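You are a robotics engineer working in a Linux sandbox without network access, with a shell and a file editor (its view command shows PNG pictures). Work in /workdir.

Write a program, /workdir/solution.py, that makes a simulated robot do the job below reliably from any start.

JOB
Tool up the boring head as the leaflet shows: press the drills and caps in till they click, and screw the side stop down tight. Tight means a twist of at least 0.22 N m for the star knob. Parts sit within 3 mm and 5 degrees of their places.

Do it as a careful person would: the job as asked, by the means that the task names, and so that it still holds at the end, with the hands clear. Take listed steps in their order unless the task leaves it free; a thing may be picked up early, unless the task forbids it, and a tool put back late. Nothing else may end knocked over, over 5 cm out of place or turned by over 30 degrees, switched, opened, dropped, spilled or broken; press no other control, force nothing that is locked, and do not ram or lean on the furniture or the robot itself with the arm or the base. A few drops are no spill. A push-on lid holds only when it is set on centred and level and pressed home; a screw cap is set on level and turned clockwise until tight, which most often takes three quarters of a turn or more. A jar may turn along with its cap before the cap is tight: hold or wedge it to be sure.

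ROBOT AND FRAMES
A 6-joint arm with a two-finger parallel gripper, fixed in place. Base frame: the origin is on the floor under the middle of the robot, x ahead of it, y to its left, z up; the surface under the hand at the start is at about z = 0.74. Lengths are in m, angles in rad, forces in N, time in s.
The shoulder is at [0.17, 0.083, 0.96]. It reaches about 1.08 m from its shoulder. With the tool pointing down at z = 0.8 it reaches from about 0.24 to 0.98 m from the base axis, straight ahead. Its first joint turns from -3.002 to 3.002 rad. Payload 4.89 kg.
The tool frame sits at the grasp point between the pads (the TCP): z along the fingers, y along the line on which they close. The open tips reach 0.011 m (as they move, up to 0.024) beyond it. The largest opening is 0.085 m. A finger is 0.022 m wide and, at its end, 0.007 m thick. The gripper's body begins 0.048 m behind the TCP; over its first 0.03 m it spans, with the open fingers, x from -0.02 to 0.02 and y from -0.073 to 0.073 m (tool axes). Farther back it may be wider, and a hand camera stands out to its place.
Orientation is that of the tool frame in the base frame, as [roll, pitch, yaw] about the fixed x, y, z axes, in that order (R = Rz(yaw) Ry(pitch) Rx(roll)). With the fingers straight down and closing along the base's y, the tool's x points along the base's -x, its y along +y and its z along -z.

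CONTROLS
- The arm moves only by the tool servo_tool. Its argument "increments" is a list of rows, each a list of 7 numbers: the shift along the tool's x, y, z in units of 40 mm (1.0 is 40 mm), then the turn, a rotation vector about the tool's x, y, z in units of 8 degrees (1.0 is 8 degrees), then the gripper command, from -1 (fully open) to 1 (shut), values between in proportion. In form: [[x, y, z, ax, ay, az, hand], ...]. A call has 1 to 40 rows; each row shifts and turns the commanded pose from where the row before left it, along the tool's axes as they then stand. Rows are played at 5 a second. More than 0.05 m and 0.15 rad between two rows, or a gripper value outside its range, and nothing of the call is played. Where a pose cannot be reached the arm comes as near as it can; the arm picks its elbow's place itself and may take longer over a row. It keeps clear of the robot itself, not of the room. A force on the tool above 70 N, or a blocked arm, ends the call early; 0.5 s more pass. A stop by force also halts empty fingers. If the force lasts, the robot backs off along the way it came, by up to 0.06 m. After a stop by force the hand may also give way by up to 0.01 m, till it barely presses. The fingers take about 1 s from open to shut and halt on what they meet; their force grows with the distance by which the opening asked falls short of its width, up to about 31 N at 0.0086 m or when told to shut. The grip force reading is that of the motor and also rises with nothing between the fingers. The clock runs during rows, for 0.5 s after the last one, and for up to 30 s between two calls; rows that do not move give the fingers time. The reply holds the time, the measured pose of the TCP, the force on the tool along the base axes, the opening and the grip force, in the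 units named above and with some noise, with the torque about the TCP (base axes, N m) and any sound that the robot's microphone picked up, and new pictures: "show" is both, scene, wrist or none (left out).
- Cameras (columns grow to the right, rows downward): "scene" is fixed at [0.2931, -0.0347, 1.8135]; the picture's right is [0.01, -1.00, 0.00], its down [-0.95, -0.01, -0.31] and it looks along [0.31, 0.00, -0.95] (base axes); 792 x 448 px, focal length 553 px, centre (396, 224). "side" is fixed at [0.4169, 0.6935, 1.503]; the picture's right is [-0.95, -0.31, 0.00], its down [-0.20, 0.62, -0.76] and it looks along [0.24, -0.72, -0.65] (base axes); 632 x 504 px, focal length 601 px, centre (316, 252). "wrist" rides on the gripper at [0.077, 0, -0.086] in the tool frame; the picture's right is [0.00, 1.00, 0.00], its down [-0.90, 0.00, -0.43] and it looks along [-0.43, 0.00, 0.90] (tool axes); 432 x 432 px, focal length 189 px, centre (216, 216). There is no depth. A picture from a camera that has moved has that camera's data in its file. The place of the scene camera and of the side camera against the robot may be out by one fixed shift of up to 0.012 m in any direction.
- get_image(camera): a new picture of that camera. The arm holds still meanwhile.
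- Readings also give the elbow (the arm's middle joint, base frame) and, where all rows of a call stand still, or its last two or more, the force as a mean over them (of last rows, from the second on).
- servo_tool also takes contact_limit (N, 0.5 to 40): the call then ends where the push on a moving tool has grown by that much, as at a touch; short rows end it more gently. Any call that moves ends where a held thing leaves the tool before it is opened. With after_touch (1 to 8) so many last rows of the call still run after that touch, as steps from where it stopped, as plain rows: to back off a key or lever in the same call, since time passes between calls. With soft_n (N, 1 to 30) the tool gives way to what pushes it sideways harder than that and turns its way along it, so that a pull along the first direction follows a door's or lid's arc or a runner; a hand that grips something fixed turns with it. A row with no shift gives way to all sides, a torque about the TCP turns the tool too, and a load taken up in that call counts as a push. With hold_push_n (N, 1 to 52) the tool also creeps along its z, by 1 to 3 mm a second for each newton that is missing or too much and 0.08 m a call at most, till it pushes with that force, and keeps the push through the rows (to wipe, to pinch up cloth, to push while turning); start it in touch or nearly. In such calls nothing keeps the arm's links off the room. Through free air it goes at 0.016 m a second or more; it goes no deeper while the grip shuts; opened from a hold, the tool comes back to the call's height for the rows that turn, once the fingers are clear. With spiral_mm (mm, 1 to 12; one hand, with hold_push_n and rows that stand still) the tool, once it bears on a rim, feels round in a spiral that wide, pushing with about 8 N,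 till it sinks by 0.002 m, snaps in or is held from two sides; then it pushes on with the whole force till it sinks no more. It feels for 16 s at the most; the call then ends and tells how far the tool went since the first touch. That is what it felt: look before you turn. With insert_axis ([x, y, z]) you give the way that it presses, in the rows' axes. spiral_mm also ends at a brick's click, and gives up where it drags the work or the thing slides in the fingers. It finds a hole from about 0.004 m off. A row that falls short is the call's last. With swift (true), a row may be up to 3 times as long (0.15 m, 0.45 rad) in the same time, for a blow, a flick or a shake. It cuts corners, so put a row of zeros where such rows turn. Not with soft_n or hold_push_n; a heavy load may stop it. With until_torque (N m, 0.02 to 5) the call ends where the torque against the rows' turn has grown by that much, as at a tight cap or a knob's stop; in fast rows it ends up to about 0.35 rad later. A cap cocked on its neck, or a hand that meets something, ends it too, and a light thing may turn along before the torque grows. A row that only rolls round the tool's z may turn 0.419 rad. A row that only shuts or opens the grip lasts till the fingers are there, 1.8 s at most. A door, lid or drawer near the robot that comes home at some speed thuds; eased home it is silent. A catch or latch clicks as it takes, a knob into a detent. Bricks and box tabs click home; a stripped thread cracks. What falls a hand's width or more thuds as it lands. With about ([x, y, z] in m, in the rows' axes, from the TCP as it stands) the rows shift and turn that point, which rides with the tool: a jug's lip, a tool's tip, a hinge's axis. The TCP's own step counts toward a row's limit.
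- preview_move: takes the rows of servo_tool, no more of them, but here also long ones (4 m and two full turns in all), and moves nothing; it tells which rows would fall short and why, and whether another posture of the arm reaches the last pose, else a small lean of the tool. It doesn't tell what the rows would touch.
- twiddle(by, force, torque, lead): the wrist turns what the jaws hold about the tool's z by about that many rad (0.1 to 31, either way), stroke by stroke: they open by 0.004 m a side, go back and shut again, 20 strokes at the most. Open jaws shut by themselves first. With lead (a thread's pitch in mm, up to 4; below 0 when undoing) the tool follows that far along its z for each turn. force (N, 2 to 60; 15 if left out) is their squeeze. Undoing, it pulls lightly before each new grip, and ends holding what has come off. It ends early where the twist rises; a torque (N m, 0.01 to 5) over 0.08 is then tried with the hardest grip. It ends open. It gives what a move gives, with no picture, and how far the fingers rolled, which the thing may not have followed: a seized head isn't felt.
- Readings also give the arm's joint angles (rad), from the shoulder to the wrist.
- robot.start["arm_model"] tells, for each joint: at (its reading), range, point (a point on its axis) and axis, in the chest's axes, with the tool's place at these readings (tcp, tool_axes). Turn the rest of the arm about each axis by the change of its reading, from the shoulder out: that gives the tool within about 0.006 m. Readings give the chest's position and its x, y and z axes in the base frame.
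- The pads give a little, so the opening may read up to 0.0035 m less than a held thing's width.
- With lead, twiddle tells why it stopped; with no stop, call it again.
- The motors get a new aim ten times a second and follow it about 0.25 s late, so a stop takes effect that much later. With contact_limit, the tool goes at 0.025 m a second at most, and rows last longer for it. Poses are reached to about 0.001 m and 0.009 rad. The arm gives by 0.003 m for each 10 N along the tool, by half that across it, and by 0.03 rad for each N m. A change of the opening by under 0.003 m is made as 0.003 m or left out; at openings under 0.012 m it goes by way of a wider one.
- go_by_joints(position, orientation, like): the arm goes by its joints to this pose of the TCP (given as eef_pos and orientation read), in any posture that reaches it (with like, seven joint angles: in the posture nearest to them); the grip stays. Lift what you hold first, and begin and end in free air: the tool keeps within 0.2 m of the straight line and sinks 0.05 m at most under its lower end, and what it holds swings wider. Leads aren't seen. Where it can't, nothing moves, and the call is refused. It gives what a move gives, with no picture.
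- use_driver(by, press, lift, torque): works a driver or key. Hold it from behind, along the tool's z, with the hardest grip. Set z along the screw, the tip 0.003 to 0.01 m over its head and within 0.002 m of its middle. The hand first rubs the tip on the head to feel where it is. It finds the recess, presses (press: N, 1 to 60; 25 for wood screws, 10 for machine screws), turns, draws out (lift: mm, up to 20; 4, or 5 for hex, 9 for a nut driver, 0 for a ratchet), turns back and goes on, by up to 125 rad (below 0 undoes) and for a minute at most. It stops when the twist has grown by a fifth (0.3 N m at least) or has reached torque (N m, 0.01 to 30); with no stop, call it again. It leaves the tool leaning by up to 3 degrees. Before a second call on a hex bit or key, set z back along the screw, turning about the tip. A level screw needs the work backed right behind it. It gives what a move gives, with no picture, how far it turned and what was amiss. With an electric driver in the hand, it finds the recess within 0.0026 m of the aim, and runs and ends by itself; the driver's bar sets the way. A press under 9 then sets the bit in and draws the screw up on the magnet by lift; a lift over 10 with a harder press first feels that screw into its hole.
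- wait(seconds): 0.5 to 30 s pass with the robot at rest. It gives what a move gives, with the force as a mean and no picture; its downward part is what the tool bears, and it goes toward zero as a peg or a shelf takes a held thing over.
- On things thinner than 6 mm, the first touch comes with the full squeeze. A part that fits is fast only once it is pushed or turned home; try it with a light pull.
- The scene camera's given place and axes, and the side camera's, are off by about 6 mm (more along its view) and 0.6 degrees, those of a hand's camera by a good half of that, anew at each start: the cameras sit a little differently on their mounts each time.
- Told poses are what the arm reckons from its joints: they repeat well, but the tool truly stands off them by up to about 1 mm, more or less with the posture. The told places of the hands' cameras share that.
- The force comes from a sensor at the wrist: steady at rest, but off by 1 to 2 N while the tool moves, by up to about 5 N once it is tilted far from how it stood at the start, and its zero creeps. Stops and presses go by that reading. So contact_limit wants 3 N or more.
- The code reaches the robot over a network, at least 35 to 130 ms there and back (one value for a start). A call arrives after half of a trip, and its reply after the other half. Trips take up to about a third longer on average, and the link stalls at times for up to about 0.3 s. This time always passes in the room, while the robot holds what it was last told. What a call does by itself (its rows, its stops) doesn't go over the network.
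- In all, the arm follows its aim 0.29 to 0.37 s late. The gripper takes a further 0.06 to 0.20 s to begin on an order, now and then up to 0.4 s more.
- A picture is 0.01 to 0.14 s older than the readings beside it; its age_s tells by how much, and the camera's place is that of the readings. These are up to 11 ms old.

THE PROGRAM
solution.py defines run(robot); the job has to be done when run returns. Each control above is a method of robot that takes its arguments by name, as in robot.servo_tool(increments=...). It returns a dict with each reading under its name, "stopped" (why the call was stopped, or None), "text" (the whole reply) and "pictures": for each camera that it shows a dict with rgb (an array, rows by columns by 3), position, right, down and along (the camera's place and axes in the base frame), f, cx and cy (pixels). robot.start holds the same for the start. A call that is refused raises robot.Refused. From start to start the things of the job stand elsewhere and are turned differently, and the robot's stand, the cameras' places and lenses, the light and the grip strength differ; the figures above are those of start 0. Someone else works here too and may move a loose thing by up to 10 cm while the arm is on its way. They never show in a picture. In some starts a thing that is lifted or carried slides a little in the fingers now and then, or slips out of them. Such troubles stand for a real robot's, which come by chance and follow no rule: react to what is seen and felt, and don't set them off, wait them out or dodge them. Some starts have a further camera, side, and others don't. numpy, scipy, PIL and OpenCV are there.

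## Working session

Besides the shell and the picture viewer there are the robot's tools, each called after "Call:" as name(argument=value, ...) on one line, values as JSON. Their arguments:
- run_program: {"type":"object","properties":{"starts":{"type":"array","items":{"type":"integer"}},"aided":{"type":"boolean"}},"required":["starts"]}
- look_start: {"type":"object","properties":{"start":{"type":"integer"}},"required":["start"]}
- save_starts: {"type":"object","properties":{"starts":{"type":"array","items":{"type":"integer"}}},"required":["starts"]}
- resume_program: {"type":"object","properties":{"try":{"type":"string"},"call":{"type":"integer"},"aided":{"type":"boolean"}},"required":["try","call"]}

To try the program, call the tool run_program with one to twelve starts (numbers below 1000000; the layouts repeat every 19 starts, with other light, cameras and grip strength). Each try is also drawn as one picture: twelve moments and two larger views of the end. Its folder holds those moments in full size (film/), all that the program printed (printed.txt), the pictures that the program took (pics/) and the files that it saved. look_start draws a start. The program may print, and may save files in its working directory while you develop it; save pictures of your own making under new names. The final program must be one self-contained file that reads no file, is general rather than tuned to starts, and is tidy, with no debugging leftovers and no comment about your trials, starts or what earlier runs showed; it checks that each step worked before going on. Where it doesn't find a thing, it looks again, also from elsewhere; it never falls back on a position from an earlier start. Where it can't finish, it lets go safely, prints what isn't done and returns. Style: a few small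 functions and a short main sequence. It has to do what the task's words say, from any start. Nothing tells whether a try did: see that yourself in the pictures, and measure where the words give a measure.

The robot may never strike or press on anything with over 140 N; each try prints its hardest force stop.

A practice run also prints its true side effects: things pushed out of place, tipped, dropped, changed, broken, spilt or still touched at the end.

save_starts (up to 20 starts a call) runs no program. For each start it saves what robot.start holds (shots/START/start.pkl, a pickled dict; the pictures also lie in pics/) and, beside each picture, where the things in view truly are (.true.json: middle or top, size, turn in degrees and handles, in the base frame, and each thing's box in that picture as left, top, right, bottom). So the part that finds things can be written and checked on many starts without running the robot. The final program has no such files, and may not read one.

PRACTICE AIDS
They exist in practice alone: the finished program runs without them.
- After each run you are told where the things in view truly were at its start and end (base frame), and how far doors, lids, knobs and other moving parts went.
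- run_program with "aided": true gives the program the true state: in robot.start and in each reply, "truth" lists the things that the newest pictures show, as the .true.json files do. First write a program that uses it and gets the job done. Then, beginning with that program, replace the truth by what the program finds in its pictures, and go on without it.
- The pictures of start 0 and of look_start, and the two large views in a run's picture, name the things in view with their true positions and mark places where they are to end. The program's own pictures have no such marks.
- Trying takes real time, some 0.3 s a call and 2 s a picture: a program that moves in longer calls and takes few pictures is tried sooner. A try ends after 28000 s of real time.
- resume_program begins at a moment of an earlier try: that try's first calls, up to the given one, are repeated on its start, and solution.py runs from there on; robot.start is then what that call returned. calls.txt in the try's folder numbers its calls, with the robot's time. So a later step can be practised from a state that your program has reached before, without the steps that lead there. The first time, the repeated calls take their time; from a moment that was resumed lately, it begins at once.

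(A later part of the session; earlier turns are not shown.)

```bash
cd /workdir && ls && wc src/* && cat build.sh
```

```text
build.sh
cal.pkl
cells.pkl
data.py
dbg.py
dev.py
drops.pkl
drops.py
exp_drop.py
geo.py
last.py
lib0.py
mont.py
pics
runs
shots
slides.py
slips.py
solution.py
src
start0
stress.py
stress2.py
t_card.py
t_col.py
t_collect.py
t_drop.py
t_drop2.py
t_find.py
t_flip.py
t_head.py
t_head2.py
t_plan.py
t_rack.py
t_scene.py
t_solution_collect_backup.py
t_st.py
t_stop.py
t_v.py
v
vis.py
   87   286  2101 src/a_base.py
  148   922  7336 src/b_arm.py
  107   740  6125 src/c_pic.py
  178  1197  9092 src/d_things.py
   74   476  3874 src/e_head.py
  122   758  6323 src/f_cell.py
   99   545  4669 src/g_survey.py
  108   767  5463 src/h_plan.py
  288  1407 11695 src/i_do.py
 1211  7098 56678 total
#!/bin/bash
# build.sh [extra files]: concatenates the parts
cd /workdir
cat src/[a-z]_*.py > vis.py
cat src/[a-z]_*.py "$@" > solution.py
python -c "import ast;ast.parse(open('solution.py').read())"
```

```bash
cd /workdir && cat src/a_base* src/b_arm* src/c_pic*
```

```text
"""Tools up the boring head as its leaflet shows: six drills, two caps, the side stop and its knob.

Poses are 4 x 4 matrices in the base frame. Lengths are in m, angles in rad, forces in N.
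"""
from collections import namedtuple
from functools import cache
from itertools import chain, product
from operator import itemgetter

import cv2
import numpy as np
from scipy import ndimage
from scipy.optimize import least_squares, linear_sum_assignment, minimize
from scipy.spatial.transform import Rotation

TABLE = 0.74
UP = np.array([0.0, 0.0, 1.0])
DEG = np.pi / 180
first = itemgetter(0)


class Trouble(Exception):
    """A step did not work."""


# ---------------------------------------------------------------- poses

def shift(x=0.0, y=0.0, z=0.0):
    pose = np.eye(4)
    pose[:3, 3] = x, y, z
    return pose


def turn(x=0.0, y=0.0, z=0.0):
    pose = np.eye(4)
    pose[:3, :3] = cv2.Rodrigues(np.array([x, y, z], float))[0]
    return pose


def flat(x, y, yaw, z=TABLE):
    return shift(x, y, z) @ turn(z=yaw)


def inverse(pose):
    return np.linalg.inv(pose)


def apply(pose, points):
    return np.asarray(points, float) @ pose[:3, :3].T + pose[:3, 3]


def yaw_of(pose):
    return np.arctan2(pose[1, 0], pose[0, 0])


def wrap(angle):
    return (angle + np.pi) % (2 * np.pi) - np.pi


def apart(a, b):
    """The distance and the angle between two poses."""
    cosine = (np.trace(a[:3, :3].T @ b[:3, :3]) - 1) / 2
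    return np.linalg.norm(a[:3, 3] - b[:3, 3]), np.arccos(np.clip(cosine, -1, 1))


def distance(a, b):
    """The level distance between two points."""
    return np.linalg.norm((a - b)[:2])


def raised(pose, height):
    return shift(z=height) @ pose


def upright(pose):
    return pose[2, 2] > 0.97


def hand(heading, lean=0.0):
    """The tool pointing down with its camera looking along heading; lean swings the fingers that way."""
    return turn(z=heading) @ turn(y=np.pi - lean)


def grid(*ranges):
    """The points of a box that is given as (from, to, count) for each axis."""
    return np.array(list(product(*(np.linspace(*r) for r in ranges))))


# ---------------------------------------------------------------- the arm and the room it needs

OPEN = 0.085
CAMERA = shift(0.077, 0, -0.086) @ turn(y=-25.4 * DEG) @ turn(z=np.pi / 2)


def tip_reach(gap):
    """How far the fingertips reach beyond the TCP."""
    return np.sqrt(0.0572 ** 2 - (gap / 2 - 0.005) ** 2) - 0.033


@cache
def hand_spheres(gap):
    """Spheres (x, y, z, radius) in the tool frame that fill the hand."""
    tip, inner = tip_reach(gap), gap / 2
    knuckle = np.array([0, inner + 0.025, tip - 0.052])
    heel = np.array([0, 0.056 + gap * 0.13, -0.066 - gap * 0.27])
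    finger = [(grid((-0.011, 0.011, 5), (inner, inner + 0.007, 2), (tip - 0.038, tip, 8)), 0.0),
              (grid((-0.007, 0.007, 4), (inner + 0.013, inner + 0.013, 1), (tip - 0.04, tip - 0.006, 8)), 0.0),
              (grid((-0.007, 0.007, 3), (inner + 0.009, inner + 0.009, 1), (tip - 0.055, tip - 0.045, 2)), 0.007),
              (np.linspace(knuckle, heel, 6) + [0.007, 0, 0], 0.0075),
              (np.linspace(knuckle, heel, 6) - [0.007, 0, 0], 0.0075),
              (grid((-0.012, 0.012, 3), (inner * 0.7 + 0.012, inner * 0.7 + 0.012, 1), (-0.06, -0.045, 2)), 0.008)]
    body = [(grid((-0.009, 0.009, 2), (-0.03, 0.03, 5), (-0.1, -0.064, 3)), 0.014),
            (grid((0, 0, 1), (0, 0, 1), (-0.26, -0.125, 6)), 0.043),
            (grid((-0.04, -0.04, 1), (-0.007, 0.007, 2), (-0.112, -0.096, 2)), 0.018),
            (np.linspace([0.045, 0, -0.118], [0.082, 0, -0.1], 3), 0.02)]
    pieces = finger + [(points * [1, -1, 1], radius) for points, radius in finger] + body
    return np.vstack([np.column_stack([points, np.full(len(points), radius)]) for points, radius in pieces])


def clearance(spheres, blocks):
    """The least distance from spheres to upright blocks: rows of x, y, yaw, half sizes, rounding, top."""
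    x, y, yaw, half_x, half_y, rounding, top = np.float32(blocks).T[:, :, None]
    spheres = np.float32(spheres)
    dx, dy = spheres[:, 0] - x, spheres[:, 1] - y
    u = np.abs(dx * np.cos(yaw) + dy * np.sin(yaw)) - half_x
    v = np.abs(dy * np.cos(yaw) - dx * np.sin(yaw)) - half_y
    side = np.sqrt(np.maximum(u, 0) ** 2 + np.maximum(v, 0) ** 2) + np.minimum(np.maximum(u, v), 0) - rounding
    over = spheres[:, 2] - top
    distance = np.sqrt(np.maximum(side, 0) ** 2 + np.maximum(over, 0) ** 2) + np.minimum(np.maximum(side, over), 0)
    return (distance - spheres[:, 3]).min()


def measured(reply):
    pose = shift(*reply["eef_pos"])
    pose[:3, :3] = Rotation.from_euler("xyz", reply["orientation"]).as_matrix()
    return pose


class Arm:
    """Plays poses as rows, and knows which poses can be reached."""

    def __init__(self, robot):
        self.robot, self.reply = robot, robot.start
        self.aim, self.gap, self.sounds = measured(robot.start), OPEN, []
        model = robot.start["arm_model"]
        points, axis = np.array(model["point"]), np.array(model["axis"][1])
        spans = [b - a - (b - a) @ axis * axis for a, b in zip(points[2:4], points[3:5])]
        self.upper, self.fore = np.linalg.norm(spans, axis=1)
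        self.offset = (points[5] - points[0]) @ axis
        self.shoulder = points[0] + robot.start["chest position"]
        self.wrist, self.length = 0.1, 0.242

    @property
    def pose(self):
        return measured(self.reply)

    def bearing(self, point):
        return np.arctan2(point[1] - self.shoulder[1], point[0] - self.shoulder[0])

    def links(self, pose):
        """Spheres that fill the wrist and forearm at this pose; None if it is out of reach."""
        centre = pose[:3, 3] - self.length * pose[:3, 2]
        radius = np.linalg.norm((centre - self.shoulder)[:2])
        if radius < 0.28:
            return None
        pan = self.bearing(centre) - np.arcsin(self.offset / radius)
        normal = np.array([-np.sin(pan), np.cos(pan), 0])
        back = np.cross(normal, pose[:3, 2])
        if np.linalg.norm(back) < 0.5:
            return None
        back /= np.linalg.norm(back)
        joint = centre + self.wrist * back
        span = joint - self.offset * normal - self.shoulder
        far = np.linalg.norm(span)
        roll = np.arctan2(back @ pose[:3, 1], back @ pose[:3, 0])
        if not 0.26 < far < self.upper + self.fore - 0.008 or abs(roll) > 2.95:
            return None
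        along = (self.upper ** 2 - self.fore ** 2 + far ** 2) / (2 * far)
        elbow = self.shoulder + (along * span + np.sqrt(self.upper ** 2 - along ** 2) * np.cross(span, normal)) / far
        spine = np.vstack([centre - 0.02 * pose[:3, 2], np.linspace(joint, joint - 0.14 * normal, 4),
                           centre + 0.05 * back, np.linspace(self.shoulder + span, elbow, 6)])
        return np.column_stack([spine, np.full(len(spine), 0.065)])

    def room(self, pose, gap, blocks, load=()):
        """The clearance of hand, load and arm at this pose; negative if it can't be taken."""
        links = self.links(pose)
        if links is None:
            return -1.0
        spheres = np.vstack([hand_spheres(round(gap, 3)), np.reshape(load, (-1, 4))])
        spheres[:, :3] = apply(pose, spheres[:, :3])
        return clearance(np.vstack([spheres, links]), blocks)

    def between(self, start, end, step=0.04):
        """Poses on a straight line; the hand spins the way that its last joint allows."""
        def split(pose):
            axis = np.cross(-UP, pose[:3, 2])
            tilt = axis * np.arccos(np.clip(-pose[2, 2], -1, 1)) / max(np.linalg.norm(axis), 1e-9)
            centre = pose[:3, 3] - self.length * pose[:3, 2]
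            pan = self.bearing(centre) - np.arcsin(min(1, self.offset / np.linalg.norm((centre - self.shoulder)[:2])))
            return np.r_[pose[:3, 3], tilt, pan + wrap(yaw_of(turn(*-tilt) @ pose @ inverse(hand(0))) - pan)]
        a, b = split(start), split(end)
        if apart(start, end)[1] < 0.3:
            b[6] = a[6] + wrap(b[6] - a[6])
        count = int(np.ceil(max(np.linalg.norm(b[:3] - a[:3]) / step, np.linalg.norm(b[3:] - a[3:]) / 0.11, 1)))
        return [shift(*v[:3]) @ turn(*v[3:6]) @ hand(v[6]) for v in np.linspace(a, b, count + 1)[1:]]

    def note(self, reply):
        self.reply = reply
        if reply.get("heard"):
            self.sounds.append(reply["heard"])
        return reply["stopped"] or ("out of reach" if "out of reach" in reply["text"] else None)

    def play(self, poses, **options):
        """Runs through the poses. Returns why it was stopped, or None."""
        for index in range(0, len(poses), 40):
            rows = []
            for pose in poses[index:index + 40]:
                step, self.aim = inverse(self.aim) @ pose, pose
                spin = Rotation.from_matrix(step[:3, :3]).as_rotvec()
                rows.append(np.r_[step[:3, 3] / 0.04, spin / (8 * DEG), 1 - 2 * self.gap / OPEN].tolist())
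            stopped = self.note(self.robot.servo_tool(increments=rows, **options))
            if stopped:
                self.aim = self.pose
                return stopped
        return None

    def line(self, end, step=0.04, **options):
        return self.play(self.between(self.aim, end, step), **options)

    def grip(self, gap):
        """Sets the opening and returns what it reads."""
        self.gap = min(gap, OPEN)
        self.play([self.aim])
        return self.reply["finger_gap"]



# ---------------------------------------------------------------- cameras and pictures

CROSS = cv2.getStructuringElement(cv2.MORPH_CROSS, (3, 3))


class Camera:
    def __init__(self, pose, f, shape, centre):
        self.pose, self.f, self.shape, self.centre = pose, f, shape, centre

    def project(self, points):
        seen = (np.asarray(points) - self.pose[:3, 3]) @ self.pose[:3, :3]
        return self.centre + self.f * seen[..., :2] / np.maximum(seen[..., 2:], 0.01)

    def ground(self, pixels, height):
        """Where the rays through these pixels meet a level plane."""
        pixels = (np.asarray(pixels, float) - self.centre) / self.f
        rays = np.concatenate([pixels, np.ones_like(pixels[..., :1])], -1) @ self.pose[:3, :3].T
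        return self.pose[:3, 3] + rays * (height - self.pose[2, 3]) / np.minimum(rays[..., 2:], -0.01)

    def scale(self, points):
        """Pixels to the metre at these points."""
        return self.f / np.maximum((np.asarray(points) - self.pose[:3, 3]) @ self.pose[:3, 2], 0.01)

    def sample(self, channel, points, outside=0.0):
        pixels = np.moveaxis(self.project(points)[..., ::-1], -1, 0)
        return ndimage.map_coordinates(channel.astype(np.float32), pixels, order=1, cval=outside)

    def cover(self, pieces):
        """The mask of convex pieces, each given by its corner points."""
        mask = np.zeros(self.shape, np.uint8)
        for points in pieces:
            pixels = np.clip(self.project(points), -3000, 3000)
            cv2.fillConvexPoly(mask, cv2.convexHull(np.round(pixels * 16).astype(np.int32)), 1, shift=4)
        return mask

    def window(self, points, margin, size=160):
        """A camera that shows just these points and a margin, and the map from its pixels to this one's."""
        pixels, rim = self.project(points), margin * self.scale(np.mean(points, 0))
        low, high = pixels.min(0) - rim, pixels.max(0) + rim
        zoom = size / np.sqrt(np.prod(high - low))
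        shape = tuple(np.ceil((high - low) * zoom).astype(int)[::-1])
        return (Camera(self.pose, self.f * zoom, shape, (self.centre - low) * zoom),
                np.array([[1 / zoom, 0, low[0]], [0, 1 / zoom, low[1]]]))


def smooth(channel, weight):
    """The weighted mean of a channel round each pixel."""
    return cv2.GaussianBlur(channel * weight, (0, 0), 14) / (cv2.GaussianBlur(weight, (0, 0), 14) + 0.01)


class Picture(Camera):
    """Its channels blue, red and light are logs relative to the bench top."""

    def __init__(self, shot, fix=np.eye(4), hand_pieces=()):
        self.told = shift(*shot["position"])
        self.told[:3, :3] = Rotation.from_matrix(np.array([shot["right"], shot["down"], shot["along"]]).T).as_matrix()
        rgb = cv2.GaussianBlur(np.asarray(shot["rgb"], np.float32), (0, 0), 0.7)
        super().__init__(self.told @ fix, shot["f"], rgb.shape[:2], np.array([shot["cx"], shot["cy"]]) - 0.5)
        self.fingers = self.cover(hand_pieces)
        r, g, b = np.moveaxis(np.log(rgb + 6), -1, 0)
        blue, red, light = b - (r + g) / 2, r - g, (r + g + b) / 3
        lit = light > np.percentile(light, 85) - 0.6
        counts, edges = np.histogram(blue[lit], 200, (-0.7, 0.3))
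        counts = ndimage.gaussian_filter1d(counts.astype(float), 3)
        peaks = (counts >= ndimage.maximum_filter1d(counts, 7)) & (counts > 0.3 * counts.max())
        bench = lit & (np.abs(blue - edges[np.argmax(peaks)]) < 0.03)
        self.blue, self.red, self.light = (c - np.median(c[bench]) for c in (blue, red, light))
        for _ in range(2):
            bench = ((np.abs(self.blue) < 0.035) & (np.abs(self.red) < 0.05) & (self.light > -1.2)).astype(np.float32)
            self.blue -= smooth(self.blue, bench)
        self.shade = self.light - smooth(self.light, bench)

    def evidence(self, paint):
        """For each pixel, from -1 to 1, whether it shows this paint."""
        yellow = -self.blue - self.red / 2
        tests = {
            "red": lambda: [(self.red - 0.5) / 0.25, (0.25 - yellow) / 0.15],
            "orange": lambda: [(self.red - 0.22) / 0.12, (yellow - 0.13) / 0.1],
            "brown": lambda: [(self.red - 0.1) / 0.06, (0.7 - self.red) / 0.1, (-0.25 - self.shade) / 0.15],
            "black": lambda: [(-0.25 - self.shade) / 0.1, (0.15 - self.red) / 0.1,
                              np.maximum((self.blue - 0.08) / 0.04, (-0.7 - self.shade) / 0.2)],
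            "white": lambda: [(self.blue - 0.035) / 0.03, (0.25 - self.blue) / 0.05, (self.shade + 0.45) / 0.15],
            "paper": lambda: [np.maximum((self.blue - 0.035) / 0.03, (-0.8 - self.light) / 0.3)],
            "steel": lambda: [np.maximum((self.blue - 0.045) / 0.03, (-0.8 - self.shade) / 0.2),
                              (0.05 - self.red) / 0.04],
            "drill": lambda: [cv2.dilate(np.maximum(self.evidence("steel"), self.evidence("orange")), CROSS)]}
        return np.min(tests[paint](), 0).clip(-1, 1).astype(np.float32)

    def blobs(self, mask, height, least, most):
        """The places, at that height, of the patches of a mask whose area in square mm lies between two bounds."""
        _, _, stats, centres = cv2.connectedComponentsWithStats(mask.astype(np.uint8))
        places = self.ground(centres[1:], height)
        areas = stats[1:, 4] * (1000 / self.scale(places)) ** 2
        return places[(areas > least) & (areas < most)]


def hand_pieces(tool, gap):
    """Convex pieces that hold what the hand's camera sees of the hand."""
    tip, inner = tip_reach(gap), gap / 2
    pad = grid((-0.012, 0.012, 2), (inner - 0.001, inner + 0.015, 2), (tip - 0.045, tip + 0.002, 2))
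    links = np.vstack([grid((-0.02, 0.02, 2), (inner - 0.001, inner + 0.036, 2), (tip - 0.05, tip - 0.05, 1)),
                       grid((-0.014, 0.014, 2), (inner - 0.001, inner + 0.03, 2), (tip - 0.04, tip - 0.04, 1)),
                       grid((-0.022, 0.022, 2), (0, 0.08, 2), (-0.085, -0.085, 1))])
    palm = grid((-0.022, 0.022, 2), (-0.045, 0.045, 2), (-0.085, -0.046, 2))
    return [apply(tool, points) for points in (pad, links, pad * [1, -1, 1], links * [1, -1, 1], palm)]
```

```bash
cd /workdir && cat src/d_things* src/e_head*
```

```text
# ---------------------------------------------------------------- the things
# A shape is a list of convex pieces. Its origin is the middle of its foot, as it stands when fitted.
# The head's lies under the middle of its row of chucks: x to the back, y towards chuck 1.

def cylinder(radius, low, high, x=0.0, y=0.0):
    return np.array([[x + radius * np.cos(a), y + radius * np.sin(a), z]
                     for z in (low, high) for a in np.arange(16) * np.pi / 8])


def box(xs, ys, zs):
    return grid((*xs, 3), (*ys, 3), (*zs, 2))


def tent(depth, width, height):
    """A standing card, in level slices."""
    levels = [box((z * np.tan(30 * DEG) - depth / 2, depth / 2 - 0.04 * z / height), (-width / 2, width / 2), (z, z))
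              for z in np.linspace(0, height, 9)]
    return [np.vstack(pair) for pair in zip(levels, levels[1:])]


def drill(size):
    return [cylinder(0.005, 0, SHANK), cylinder(0.0095, SHANK, 0.039), cylinder(size / 2, 0.039, 0.078)]


ROUND = 24
SHANK, DECK, CHUCK_TOP, STUD_TOP, RACK_TOP, BLOCK = 0.015, 0.058, 0.076, 0.091, 0.022, 0.018
BORES = np.array([[0, 0.112 - 0.032 * i, CHUCK_TOP] for i in range(8)])
DOTS = BORES + [-0.0215, -0.0058, DECK - CHUCK_TOP]
STUD = np.array([0, -0.174, DECK])
SIZES = {"thick": 0.015, "medium": 0.008, "thin": 0.005}
SLOTS = np.array([[0, 0.042 * i - 0.063, RACK_TOP] for i in range(4)])

HEAD = ([box((-0.042, 0.042), (-0.212, 0.157), (0, 0.006)), box((-0.033, 0.033), (-0.198, 0.136), (0, DECK)),
         cylinder(0.007, 0, 0.011, 0.032, 0.147), cylinder(0.007, 0, 0.011, -0.032, -0.202),
         cylinder(0.004, DECK, STUD_TOP, *STUD[:2]), cylinder(0.003, DECK, 0.067, 0.0125, -0.154)]
        + [cylinder(0.012, DECK, CHUCK_TOP, *bore[:2]) for bore in BORES])
RACK = [box((-0.0225, 0.0225), (-0.0875, 0.0875), (0, RACK_TOP))]
CAP = [cylinder(0.005, 0, SHANK), cylinder(0.01, SHANK, 0.032)]
STOP = [box((-0.022, 0.022), (-0.016, 0.03), (0, BLOCK)), box((-0.022, 0.022), (0.024, 0.03), (0, 0.028))]
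KNOB = ([cylinder(0.009, 0, 0.013), cylinder(0.009, 0.013, 0.02), cylinder(0.013, 0.02, 0.032)]
        + [apply(turn(z=k * 72 * DEG), cylinder(0.006, 0.02, 0.032, 0.0135)) for k in range(5)])


class Thing:
    def __init__(self, name, shape, paint, pose=None, ways=4, handle=0, tilts=((0, 0),), bit=None):
        """ways: from how many sides it can be gripped; handle: by which piece; tilts: how it can rest on the bench,
        as turns about x and y in degrees; bit: the coloured end of a drill, as a thing of its own."""
        self.name, self.shape, self.paint, self.pose = name, shape, paint, pose
        self.ways, self.handle, self.bit = ways, handle, bit
        self.pin, self.seated = ways == ROUND, False
        self.rests = [self.grounded(turn(x * DEG, y * DEG)) for x, y in tilts]

    def grounded(self, pose):
        """The same tilt and turn, resting on the plane z = 0 with the middle over the origin."""
        return shift(*-self.middle(pose)[:2], -self.points(pose)[:, 2].min()) @ pose

    def pieces(self, pose=None):
        return [apply(self.pose if pose is None else pose, piece) for piece in self.shape]

    def points(self, pose=None):
        return np.vstack(self.pieces(pose))

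    def middle(self, pose=None):
        points = np.vstack(self.shape)
        return apply(self.pose if pose is None else pose, (points.min(0) + points.max(0)) / 2)

    def blocks(self):
        rows = []
        for piece in self.pieces():
            outline = cv2.convexHull(np.float32(piece[:, :2] * 1000))
            (x, y), (long, wide), angle = cv2.minAreaRect(outline)
            rounding = min(long, wide) if cv2.contourArea(outline) < 0.82 * long * wide else 0
            rows.append([x / 1000, y / 1000, angle * DEG, (long - rounding) / 2000, (wide - rounding) / 2000,
                         rounding / 2000, piece[:, 2].max()])
        return rows


def make_drill(thickness, colour):
    shape = drill(SIZES[thickness])
    return Thing(f"{thickness} {colour} drill", shape, "drill", ways=ROUND, handle=1,
                 tilts=((0, 93 if thickness == "thick" else 90), (0, 0)), bit=Thing("bit", shape[2:], colour))


def make_loose_parts():
    return [Thing("side stop", STOP, "red", tilts=((0, 0), (90, 0), (-90, 0), (0, 90), (0, -90), (166, 0))),
            Thing("star knob", KNOB, "black", ways=10, handle=1, tilts=((0, 0), (90, 0), (0, -90), (0, -69), (0, 180))),
            *(Thing(name, CAP, "white", ways=ROUND, handle=1, tilts=((0, 90), (0, 0), (0, 180)))
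              for name in ("first cap", "second cap"))]


# ---------------------------------------------------------------- finding things in pictures

def masked(pictures, paint, others=()):
    """Each picture with its evidence for a paint, which is nil where the hand or other things are seen."""
    pieces = [piece for other in others for piece in other.pieces()
              if other.shape is not RACK or paint not in ("drill", "white")]
    return [(picture, picture.evidence(paint) * (1 - (cv2.dilate(picture.cover(pieces), None) | picture.fingers)))
            for picture in pictures]


def likeness(thing, pose, views, margin):
    """A function that rates poses near this one: 1 if the paint just fills the outline in all views."""
    windows = []
    for picture, evidence in views:
        camera, affine = picture.window(thing.points(pose), margin)
        patch = cv2.warpAffine(evidence, affine, camera.shape[::-1], flags=cv2.INTER_LINEAR | cv2.WARP_INVERSE_MAP)
        rim = max(0.003, 2.5 / picture.scale(thing.middle(pose))) * camera.scale(thing.middle(pose))
        windows.append((camera, patch, cv2.getStructuringElement(cv2.MORPH_ELLIPSE, (2 * round(rim) + 1,) * 2)))

    def rate(pose):
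        total, weight, pieces = 0.0, 0.2, thing.pieces(pose)
        for camera, patch, disc in windows:
            inside = camera.cover(pieces)
            for sign, mask in ((1, inside), (-1, cv2.dilate(inside, disc) - inside)):
                total += sign * cv2.mean(patch, mask)[0]
                weight += 0.2 + 0.8 * cv2.mean(np.abs(patch), mask)[0]
        return total / (weight - 0.2)
    return rate


def shows(pictures, thing, pose):
    """How well pictures show a thing at a pose."""
    return likeness(thing, pose, masked(pictures, thing.paint), 0.005)(pose)


def moved(thing, pose, x, y, yaw):
    middle = thing.middle(pose)
    return shift(x, y) @ shift(*middle) @ turn(z=yaw) @ shift(*-middle) @ pose


def fit(thing, pose, views, step, turns=1):
    """Slides and turns a thing to where it best fits the views. Returns how well it fits, and the pose."""
    radius = np.ptp(np.vstack(thing.shape), axis=0).max() / 2
    rate = likeness(thing, pose, views, 3 * step + (0.5 * radius if turns > 1 else 0.004))
    finest = 0.15 / max(picture.scale(thing.middle(pose)) for picture, _ in views)

    def climb(pose, step, last, moves):
        best = rate(pose)
        while step >= last:
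            tries = [moved(thing, pose, *move * [step, step, step / radius]) for move in moves]
            scores = [rate(one) for one in tries]
            if max(scores) > best:
                best, pose = max(scores), tries[np.argmax(scores)]
            else:
                step /= 2
        return best, pose
    starts = [moved(thing, pose, 0, 0, 2 * np.pi * k / turns) for k in range(turns)]
    best, pose = max((climb(start, step, step / 4, np.vstack([np.eye(3), -np.eye(3)])) for start in starts), key=first)
    return climb(pose, step / 2, finest, grid(*[(-1, 1, 3)] * 3)) if best > 0.3 else (best, pose)


def fit_freely(thing, pose, views):
    """The same for a thing that may lean on something, which takes two views."""
    rate, middle = likeness(thing, pose, views, 0.025), thing.middle(pose)

    def place(values):
        return shift(*middle + values[:3]) @ turn(*values[3:] / 0.03) @ shift(*-middle) @ pose
    values = np.zeros(6)
    for step in (0.008, 0.003):
        options = {"initial_simplex": values + step * np.eye(7, 6), "xatol": 0.0003, "fatol": 1}
        values = minimize(lambda values: -rate(place(values)), values, method="Nelder-Mead", options=options).x
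    return rate(place(values)), place(values)


def search(thing, picture, others, within):
    """The ways in which a thing may rest on the bench, or in or on a rack, best first: (how well it fits, pose)."""
    views = masked([picture], thing.paint, others)
    racks = [row for other in others if other.shape is RACK for row in other.blocks()]
    size = np.sort(np.ptp(np.vstack(thing.shape), axis=0))
    area, found = size[1] * size[2] * 1e6, []
    for place in filter(within, picture.blobs(views[0][1] > 0.2, TABLE + size[0] / 2, 0.12 * area, 4 * area)):
        starts = [flat(*place[:2], 0) @ rest for rest in thing.rests]
        if racks and clearance([[*place, 0]], racks) < 0.01:
            starts += [shift(z=RACK_TOP) @ start for start in starts] + [flat(*place[:2], 0, TABLE + RACK_TOP - SHANK)]
        found += [fit(thing, start, views, min(size[2] / 10, 0.006), turns=12) for start in starts]
    return sorted(found, key=first, reverse=True)


def spot_head(picture):
    """The head's rough pose from the four orange dots on its label, or None."""
    orange = picture.evidence("orange") > 0
    dots = picture.blobs(orange, TABLE + DECK, 25, 300)
    paint = grid((0.022, 0.022, 1), (-0.19, 0.11, 12), (DECK, DECK, 1))
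    best, best_score = None, 2.2
    for a, b in product(dots, dots):
        if abs(np.linalg.norm(a - b) - 0.192) < 0.014:
            pose = flat(*(a + b)[:2] / 2, np.arctan2(*(a - b)[1::-1]) - np.pi / 2)
            pose = pose @ shift(*-DOTS[1::2, :2].mean(0))
            score = (picture.sample(orange, apply(pose, DOTS[1::2])).mean()
                     + picture.sample(picture.light < -0.6, apply(pose, DOTS[::2])).mean()
                     + picture.sample(picture.blue > 0.25, apply(pose, paint)).mean())
            if score > best_score:
                best, best_score = pose, score
    return best


def find_disc(picture, channel, point, radius, reach):
    """Finds a level disc near a point that is darker in the channel than its rim: how well it shows, and its offset."""
    half = round((radius + reach + 0.002) / 0.0002)
    offsets = grid((-half, half, 2 * half + 1), (-half, half, 2 * half + 1), (0, 0, 1)) * 0.0002
    if picture.sample(picture.fingers, point + offsets[::37], outside=1).any():
        return 0.0, np.zeros(3)
    patch = picture.sample(channel, point + offsets).reshape(2 * half + 1, -1)
    edge = round((radius + 0.002) / 0.0002)
    beyond = (np.hypot(*np.mgrid[-edge:edge + 1, -edge:edge + 1]) * 0.0002 - radius) / 0.0007
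    kernel = beyond * np.exp(-beyond ** 2 / 2)
    match = cv2.matchTemplate(patch, kernel.astype(np.float32), cv2.TM_CCOEFF_NORMED)
    found = np.array(np.unravel_index(np.argmax(match), match.shape))
    if match.max() < 0.15 or found.min() == 0 or found.max() == len(match) - 1:
        return 0.0, np.zeros(3)
    return match.max(), np.r_[(found - len(match) // 2) * 0.0002, 0]


def hole_offset(pictures, point, radius):
    """How well a hole shows near a point in several pictures, and its offset from the point."""
    scores, offsets = zip(*(find_disc(picture, picture.light, point, radius, 0.003) for picture in pictures))
    return np.mean(scores), np.dot(scores, offsets) / max(sum(scores), 0.1)


def calibrate(pictures, head):
    """Fits the head's pose and the hand camera's true seat to the dots and bores in several pictures."""
    def unpack(values):
        fix = shift(*values[4:7]) @ turn(*values[7:])
        for picture in pictures:
            picture.pose = picture.told @ fix
        return head @ flat(*values[:3], z=values[3]), fix

    def misfit(values):
        pose = unpack(values)[0]
        errors = [picture.project(apply(pose, point)) - pixel for picture, point, pixel in marks]
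        return np.r_[np.ravel(errors) / 0.3, values[3] / 0.001, values[4:7] / 0.004, values[7:] / 0.007]

    discs = ([(point, 0.0062, "blue") for point in DOTS[1::2]] + [(point, 0.0062, "light") for point in DOTS[::2]]
             + [(point, 0.0053, "light") for point in BORES])
    values = np.zeros(10)
    for chosen, reach in ((discs[:4], 0.014), (discs, 0.003), (discs, 0.002)):
        pose = unpack(values)[0]
        marks = []
        for picture, (point, radius, channel) in product(pictures, chosen):
            score, offset = find_disc(picture, getattr(picture, channel), apply(pose, point), radius, reach)
            if score:
                marks.append((picture, point, picture.project(apply(pose, point) + offset)))
        if len(marks) < 0.4 * len(chosen) * len(pictures):
            raise Trouble("the head's marks are not to be seen")
        result = least_squares(misfit, values, loss="soft_l1", x_scale=0.001)
        values = result.x
    if np.median(np.abs(result.fun)) > 3:
        raise Trouble("the pictures of the head do not agree")
    return unpack(values)
```

```bash
cd /workdir && cat src/f_cell* src/g_survey* src/h_plan*
```

```text
# ---------------------------------------------------------------- getting about and looking

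class Cell:
    """The arm, its cameras and what is known of the things round it."""

    def __init__(self, robot):
        self.robot, self.arm, self.things = robot, Arm(robot), []
        self.hand_fix, self.scene_fix = np.eye(4), np.eye(4)
        self.head = self.add(Thing("head", HEAD, "paper"))
        self.slots, self.parts = [], {}
        self.held = self.in_hand = self.width = self.goal = None

    def add(self, thing):
        self.things.append(thing)
        return thing

    def others(self, *but):
        return [thing for thing in self.things if thing.pose is not None and thing not in (*but, self.held)]

    def blocks(self, *but):
        return np.array([[0, 0, 0, 3, 3, 0, TABLE]] + [row for thing in self.others(*but) for row in thing.blocks()])

    def load(self):
        """What the hand holds, as spheres in the tool frame."""
        points = self.held.points(self.in_hand) if self.held else np.zeros((0, 3))
        return np.column_stack([points, np.zeros(len(points))])

    def picture(self):
        shot = self.robot.get_image(camera="wrist")["pictures"]["wrist"]
        return Picture(shot, self.hand_fix, hand_pieces(self.arm.pose, self.arm.reply["finger_gap"]))

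    def scene(self):
        return Picture(self.robot.get_image(camera="scene")["pictures"]["scene"], self.scene_fix)

    def routes(self, start, goal, free):
        """Lists of corners to try, best first. What is held goes low along the open front of the bench if it can."""
        def level(pose, height):
            return raised(pose, max(height - pose[2, 3], 0))

        def out_to(pose, lane):
            depth = apply(inverse(self.head.pose), pose[:3, 3])[0]
            return shift(*-max(depth + lane, 0) * self.head.pose[:3, 0]) @ pose

        def drawn_in(pose, pull):
            bearing = self.arm.bearing(pose[:3, 3])
            return shift(-pull * np.cos(bearing), -pull * np.sin(bearing)) @ pose

        def ways_out(pose):
            steps = np.random.default_rng(0).uniform([-0.3, -0.3, 0.02, -0.6, -0.6], [0.3, 0.3, 0.25, 0.6, 0.6], (300, 5))
            ends = (shift(*pose[:3, 3] + step[:3]) @ turn(*step[3:]) @ shift(*-pose[:3, 3]) @ pose for step in steps)
            return sorted((end for end in ends if free(pose, end)), key=lambda end: end[2, 3])[:25]
        low = min(start[2, 3], goal[2, 3])
        if self.held and distance(start[:3, 3], goal[:3, 3]) > 0.05:
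            for top, lane in product(low + np.arange(4) * 0.015, (0.11, 0.14, 0.17)):
                a, b = out_to(start, lane), out_to(goal, lane)
                yield start, level(a, top), raised(a, top - a[2, 3]), raised(b, top - b[2, 3]), level(b, top), goal
        for rise, pull in sorted(product(np.arange(6) * 0.035, np.arange(2 if self.held else 4) * 0.07), key=sum):
            yield start, *(level(drawn_in(pose, pull), low + rise) for pose in (start, goal)), goal
        if self.held:
            for a, b in product(ways_out(start), ways_out(goal)):
                yield start, a, b, goal

    def way(self, goal):
        """A path to the goal that keeps clear of everything, or None."""
        arm, blocks, load = self.arm, self.blocks(), self.load()
        ends = [(end, arm.room(end, arm.gap, blocks, load)) for end in (arm.aim, goal)]

        def margin(pose):
            return min([0.015] + [room - 0.002 for end, room in ends if apart(pose, end)[0] < 0.06])

        def free(a, b):
            return all(arm.room(pose, arm.gap, blocks, load) > margin(pose) for pose in arm.between(a, b, 0.015))
        for corners in self.routes(arm.aim, goal, free) if ends[1][1] > 0 else ():
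            legs = [leg for leg in zip(corners, corners[1:]) if sum(apart(*leg)) > 1e-4]
            if all(free(*leg) for leg in legs):
                step = 0.02 if self.held else 0.04
                return [pose for leg in legs for pose in arm.between(*leg, step) + [leg[1]]] or [goal]
        return None

    def travel(self, goal):
        path = self.way(goal)
        stopped = self.arm.play(path) if path else "no free way"
        if stopped:
            raise Trouble(f"the arm did not get there: {stopped}")

    def look(self, target, heading, slant, distance):
        """A picture of the target, from as near to the wished view as the hand can get."""
        blocks = self.blocks()
        views = grid((-180, 165, 24), (-45, 45, 10), (-25, 55, 9), (0, 0.09, 4)) * [DEG, DEG, DEG, 1]
        views = views[np.abs(views[:, 2] - views[:, 1] - 15 * DEG) < 25 * DEG]
        costs = np.abs(views - [0, 0, slant, 0]) @ [0.5, 0.7, 3, 8]
        for swing, lean, tilt, more in views[np.argsort(costs)]:
            ray, tool = hand(heading + swing, tilt)[:3, 2], hand(heading + swing, lean)
            tool[:3, 3] = target - (distance + more) * ray - (tool @ CAMERA)[:3, 3]
            sight = np.column_stack([target - np.outer(np.linspace(0.04, distance, 8), ray), np.full(8, 0.005)])
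            if self.arm.room(tool, self.arm.gap, blocks, self.load()) > 0.02 and clearance(sight, blocks) > 0:
                if self.way(tool):
                    self.travel(tool)
                    return self.picture()
        raise Trouble("there is no room to look from")

    def overviews(self):
        """Pictures of the whole bench: the fixed camera's with the arm out of its way, then the hand's from high up."""
        here = self.arm.bearing(self.arm.aim[:3, 3])
        ahead = here if self.head.pose is None else self.arm.bearing(self.head.pose[:3, 3])

        def station(bearing, radius, lean):
            place = self.arm.shoulder[:2] + radius * np.array([np.cos(bearing), np.sin(bearing)])
            self.travel(shift(*place, TABLE + 0.34) @ hand(bearing, lean))
        for side in (1, -1) if here > ahead else (-1, 1):
            station(ahead + 0.8 * side, 0.55, 0)
            yield self.scene()
        for swing in (0.6, 0.3, 0, -0.3, -0.6):
            for radius in (0.5, 0.68):
                station(ahead + swing, radius, 0)
                yield self.picture()

    def within(self, place):
        """Whether a place belongs to the work area round the head."""
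        return (np.abs(apply(inverse(self.head.pose), place)[:2] - [0, -0.03]) < [0.35, 0.65]).all()


# ---------------------------------------------------------------- the survey

def find_cards(cell, picture):
    for name, shape in (("leaflet", tent(0.193, 0.42, 0.265)), ("set-up card", tent(0.143, 0.36, 0.179))):
        card = Thing(name, shape, "paper")
        views = masked([picture], card.paint, cell.others())
        score, card.pose = max((fit(card, cell.head.pose @ shift(0.24, y), views, 0.03)
                                for y in np.linspace(-0.45, 0.45, 10)), key=first)
        if score < 0.6:
            raise Trouble(f"the {name} is not to be seen")
        cell.add(card)


def find_head(cell):
    """Finds the head and the cards, and calibrates both cameras on the head. Returns a picture of the bench."""
    cell.head.pose = spot_head(Picture(cell.robot.start["pictures"]["scene"]))
    for overview in cell.overviews():
        cell.things[1:] = []
        rough = spot_head(overview)
        if rough is None:
            continue
        try:
            cell.head.pose = rough
            find_cards(cell, overview)
            views = ((0, 0, 15), (0.04, 75, 15), (0, 0, 45), (-0.06, -75, 15), (-0.08, 0, 25))
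            pictures = [cell.look(apply(rough, [0, y, CHUCK_TOP]), yaw_of(rough) + swing * DEG, slant * DEG, 0.15)
                        for y, swing, slant in views]
            near = next((pose for pose in map(spot_head, pictures) if pose is not None), rough)
            cell.head.pose, cell.hand_fix = calibrate(pictures, near)
        except Trouble:
            continue
        correction = cell.head.pose @ inverse(rough)
        for card in cell.things[1:]:
            card.pose = correction @ card.pose
        overview.pose = correction @ overview.pose
        cell.scene_fix = inverse(overview.told) @ overview.pose
        return overview
    raise Trouble("the head was not found")


def sight(cell, thing, picture, near=None):
    """The poses in which a picture shows a thing, best first: (score, pose). Nearness to a place may count too."""
    def far(place):
        return 0 if near is None else distance(place, near)
    found = search(thing, picture, cell.others(thing), lambda place: cell.within(place) and far(place) < 0.14)
    found = [(score - far(thing.middle(pose)), pose) for score, pose in found if score > 0.6]
    return sorted(found, key=first, reverse=True)


def seek(cell, thing, pictures=()):
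    """Looks for a thing whose place isn't known: in these pictures, then all over the bench."""
    thing.pose = None
    for picture in chain(pictures, cell.overviews()):
        for _, thing.pose in sight(cell, thing, picture):
            return
    raise Trouble(f"the {thing.name} was not found")


def survey_rack(cell, rack):
    """Measures a rack. Returns the pictures that show it."""
    pictures = [cell.look(rack.middle() + 0.02 * UP, yaw_of(cell.head.pose) + swing, 35 * DEG, 0.19)
                for swing in (0.45, -0.45)]
    for step in (0.004, 0.001):
        drills = [Thing("drill", drill(0.015), None, rack.pose @ shift(*slot - SHANK * UP)) for slot in SLOTS]
        score, rack.pose = fit(rack, rack.pose, masked(pictures, rack.paint, cell.others(rack) + drills), step)
    if score < 0.6:
        raise Trouble("a rack is not where it seemed to be")
    return pictures


def survey_drills(cell, racks):
    """Tells which drill stands in which slot of the racks."""
    drills = [make_drill(*kind) for kind in product(SIZES, ("black", "orange"))]
    pictures = [survey_rack(cell, rack) for rack in racks]
    scores = np.zeros((len(drills), len(racks), len(SLOTS)))
    for d, r, s in np.ndindex(scores.shape):
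        scores[d, r, s] = shows(pictures[r], drills[d].bit, racks[r].pose @ shift(*SLOTS[s] - SHANK * UP))
    for rack, shown, empty in zip(racks, pictures, scores.max(0).argmin(1)):
        rack.pose = shift(*hole_offset(shown, apply(rack.pose, SLOTS[empty]), 0.0053)[1]) @ rack.pose
    cell.slots = [rack.pose @ shift(*slot - SHANK * UP) for rack in racks for slot in SLOTS]
    scores = scores.reshape(len(drills), -1)
    for d, s in zip(*linear_sum_assignment(-scores)):
        if scores[d, s] > 0.15:
            drills[d].pose, drills[d].seated = cell.slots[s], True
    for one in [cell.add(one) for one in drills]:
        if not one.seated:
            seek(cell, one, chain(*pictures))
    return drills


def survey(cell):
    """Finds everything."""
    overview = find_head(cell)
    racks, loose = [Thing("rack", RACK, "brown") for _ in range(2)], make_loose_parts()
    for thing in racks + loose:
        seek(cell, cell.add(thing), [overview])
    cell.parts = {part.name: part for part in loose + survey_drills(cell, racks)}


# ---------------------------------------------------------------- choosing grasps

Move = namedtuple("Move", "grip width opening goal")
LEANS = np.array([0, 12, -12, 24, -24, 35, -35, 45, -45, 53, -53]) * DEG
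RELEASE, MOST_LEAN = 0.008, 56 * DEG


def spins(pose, count=24):
    return [shift(*pose[:3, 3]) @ turn(z=2 * np.pi * k / count) @ shift(*-pose[:3, 3]) @ pose for k in range(count)]


def lean_of(tool):
    return np.arccos(np.clip(-tool[..., 2, 2], -1, 1))


def strain(arm, tool, gap, blocks):
    """The cost of working at a pose: it grows with lack of room, and is infinite if it can't be done."""
    if arm.links(raised(tool, 0.07)) is None or arm.room(tool, gap, blocks) < 0.001:
        return np.inf
    lack = 1 - min(arm.room(raised(tool, 0.006), gap, blocks) / 0.008, 1)
    return 4 * lack ** 2 + 0.05 * abs(wrap(yaw_of(tool) + np.pi - arm.bearing(tool[:3, 3])))


def grasps(part, pose):
    """The grips on a part that rests at this pose, cheapest first: (cost, tool pose, width, whether it is square)."""
    handle, points = part.pieces(pose)[part.handle], part.points(pose)
    low, on_end = handle[:, 2].min() + 0.003, abs(pose[2, 2]) > 0.9
    yaw, ways = (yaw_of(pose), part.ways) if on_end else (np.arctan2(pose[1, 2], pose[0, 2]), 24)
    found = []
    for way in range(ways):
        frame = turn(z=yaw + np.pi / 2 + 2 * np.pi * way / ways)
        ahead, across, height = (points @ frame[:3, :3]).T
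        span = handle @ frame[:3, 0]
        between = (np.abs(ahead - span.mean()) < max(np.ptp(span) / 2 + 0.001, 0.016)) & (height > low)
        ahead, across = ahead[between], across[between]
        touches = [(ahead[side].min() + ahead[side].max()) / 2
                   for side in (across < across.min() + 0.0006, across > across.max() - 0.0006)]
        square, width = on_end or way % 12 == 6, np.ptp(across)
        if np.ptp(touches) > 0.016 or width > OPEN - 0.005:
            continue
        for lean, off in product(LEANS, (0, 0.0035, -0.0035, 0.007, -0.007) if square and not on_end else (0,)):
            level = low + 0.01 * np.cos(lean) + 0.011 * abs(np.sin(lean))
            tool = (frame @ shift(np.mean(touches) + off, across.min() + width / 2, level) @ hand(0, lean)
                    @ shift(z=0.01 - tip_reach(width)))
            cost = abs(lean) + lean ** 2 + 40 * abs(off) + 5 * width + (0 if square else 0.5 + 60 * np.ptp(touches))
            found.append((cost, tool, width, square))
    return sorted(found, key=first)


def plan(cell, part, pose, goals, most_lean=MOST_LEAN, enough=0.1):
    """The cheapest move that takes a part from this pose to one of the goals, or None."""
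    blocks, own = cell.blocks(part), Thing(part.name, part.shape, None, pose).blocks()
    goals, best, move = np.reshape(goals, (-1, 4, 4)), np.inf, None
    level = np.abs(goals[:, 2, 2] - pose[2, 2]) < 0.2
    for cost, tool, width, square in grasps(part, pose):
        grip = inverse(pose) @ tool
        leans = lean_of(goals @ grip)
        chosen = (leans < most_lean) & (cost + leans < best) & (level | square)
        if not chosen.any():
            continue
        openings = [(more, min(width + slack, OPEN)) for slack, more in ((0.016, 0), (0.009, 0.3))]
        extra, opening = min((more + strain(cell.arm, tool, gap, np.vstack([blocks, own])), gap)
                             for more, gap in openings)
        for lean, goal in zip(leans[chosen], goals[chosen]):
            total = cost + extra + lean + lean ** 2
            if total < best - enough:
                total += strain(cell.arm, goal @ grip, min(width + RELEASE, OPEN), blocks)
                if total < best:
                    best, move = total, Move(grip, width, opening, goal)
    return move


def aside(cell, part, pose):
    """Poses in the most open places in front of the head, for a part that is tilted as at this pose."""
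    blocks = cell.blocks(part)[1:]
    spots = apply(cell.head.pose, grid((-0.17, -0.13, 2), (-0.21, 0.21, 7), (0, 0, 1)))
    spots = sorted(spots, key=lambda spot: abs(spot[0] - 0.65) / 10 - min(clearance([[*spot, 0]], blocks), 0.12))
    return [place @ part.grounded(pose) for spot in spots[:2] for place in spins(shift(*spot), 8)]


def stages(cell, part):
    """Where a part may be put down on its way, group by group: (resting pose, poses to let go at)."""
    if part.pin:
        taken = [other.middle() for other in cell.others(part) if other.shape is not RACK]
        yield [(slot, spins(raised(slot, 0.001))) for slot in cell.slots
               if min(distance(place, slot[:3, 3]) for place in taken) > 0.02]
    for rest in part.rests[:2]:
        yield [(pose, [pose]) for pose in aside(cell, part, rest)]


def next_move(cell, part, goals, most_lean):
    """The first move of the shortest chain of moves that brings a part to a goal, and whether it is the last."""
    move = plan(cell, part, part.pose, goals, most_lean)
    if move:
        return move, True
    for group in stages(cell, part):
        staged = [pose for rest, poses in group if plan(cell, part, rest, goals, most_lean, 99) for pose in poses]
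        if staged:
            goals, most_lean = staged, MOST_LEAN
            move = plan(cell, part, part.pose, goals)
            if move:
                return move, False
    move = plan(cell, part, part.pose, aside(cell, part, part.pose))
    if move:
        return move, False
    raise Trouble(f"there is no way to grip the {part.name}")
```

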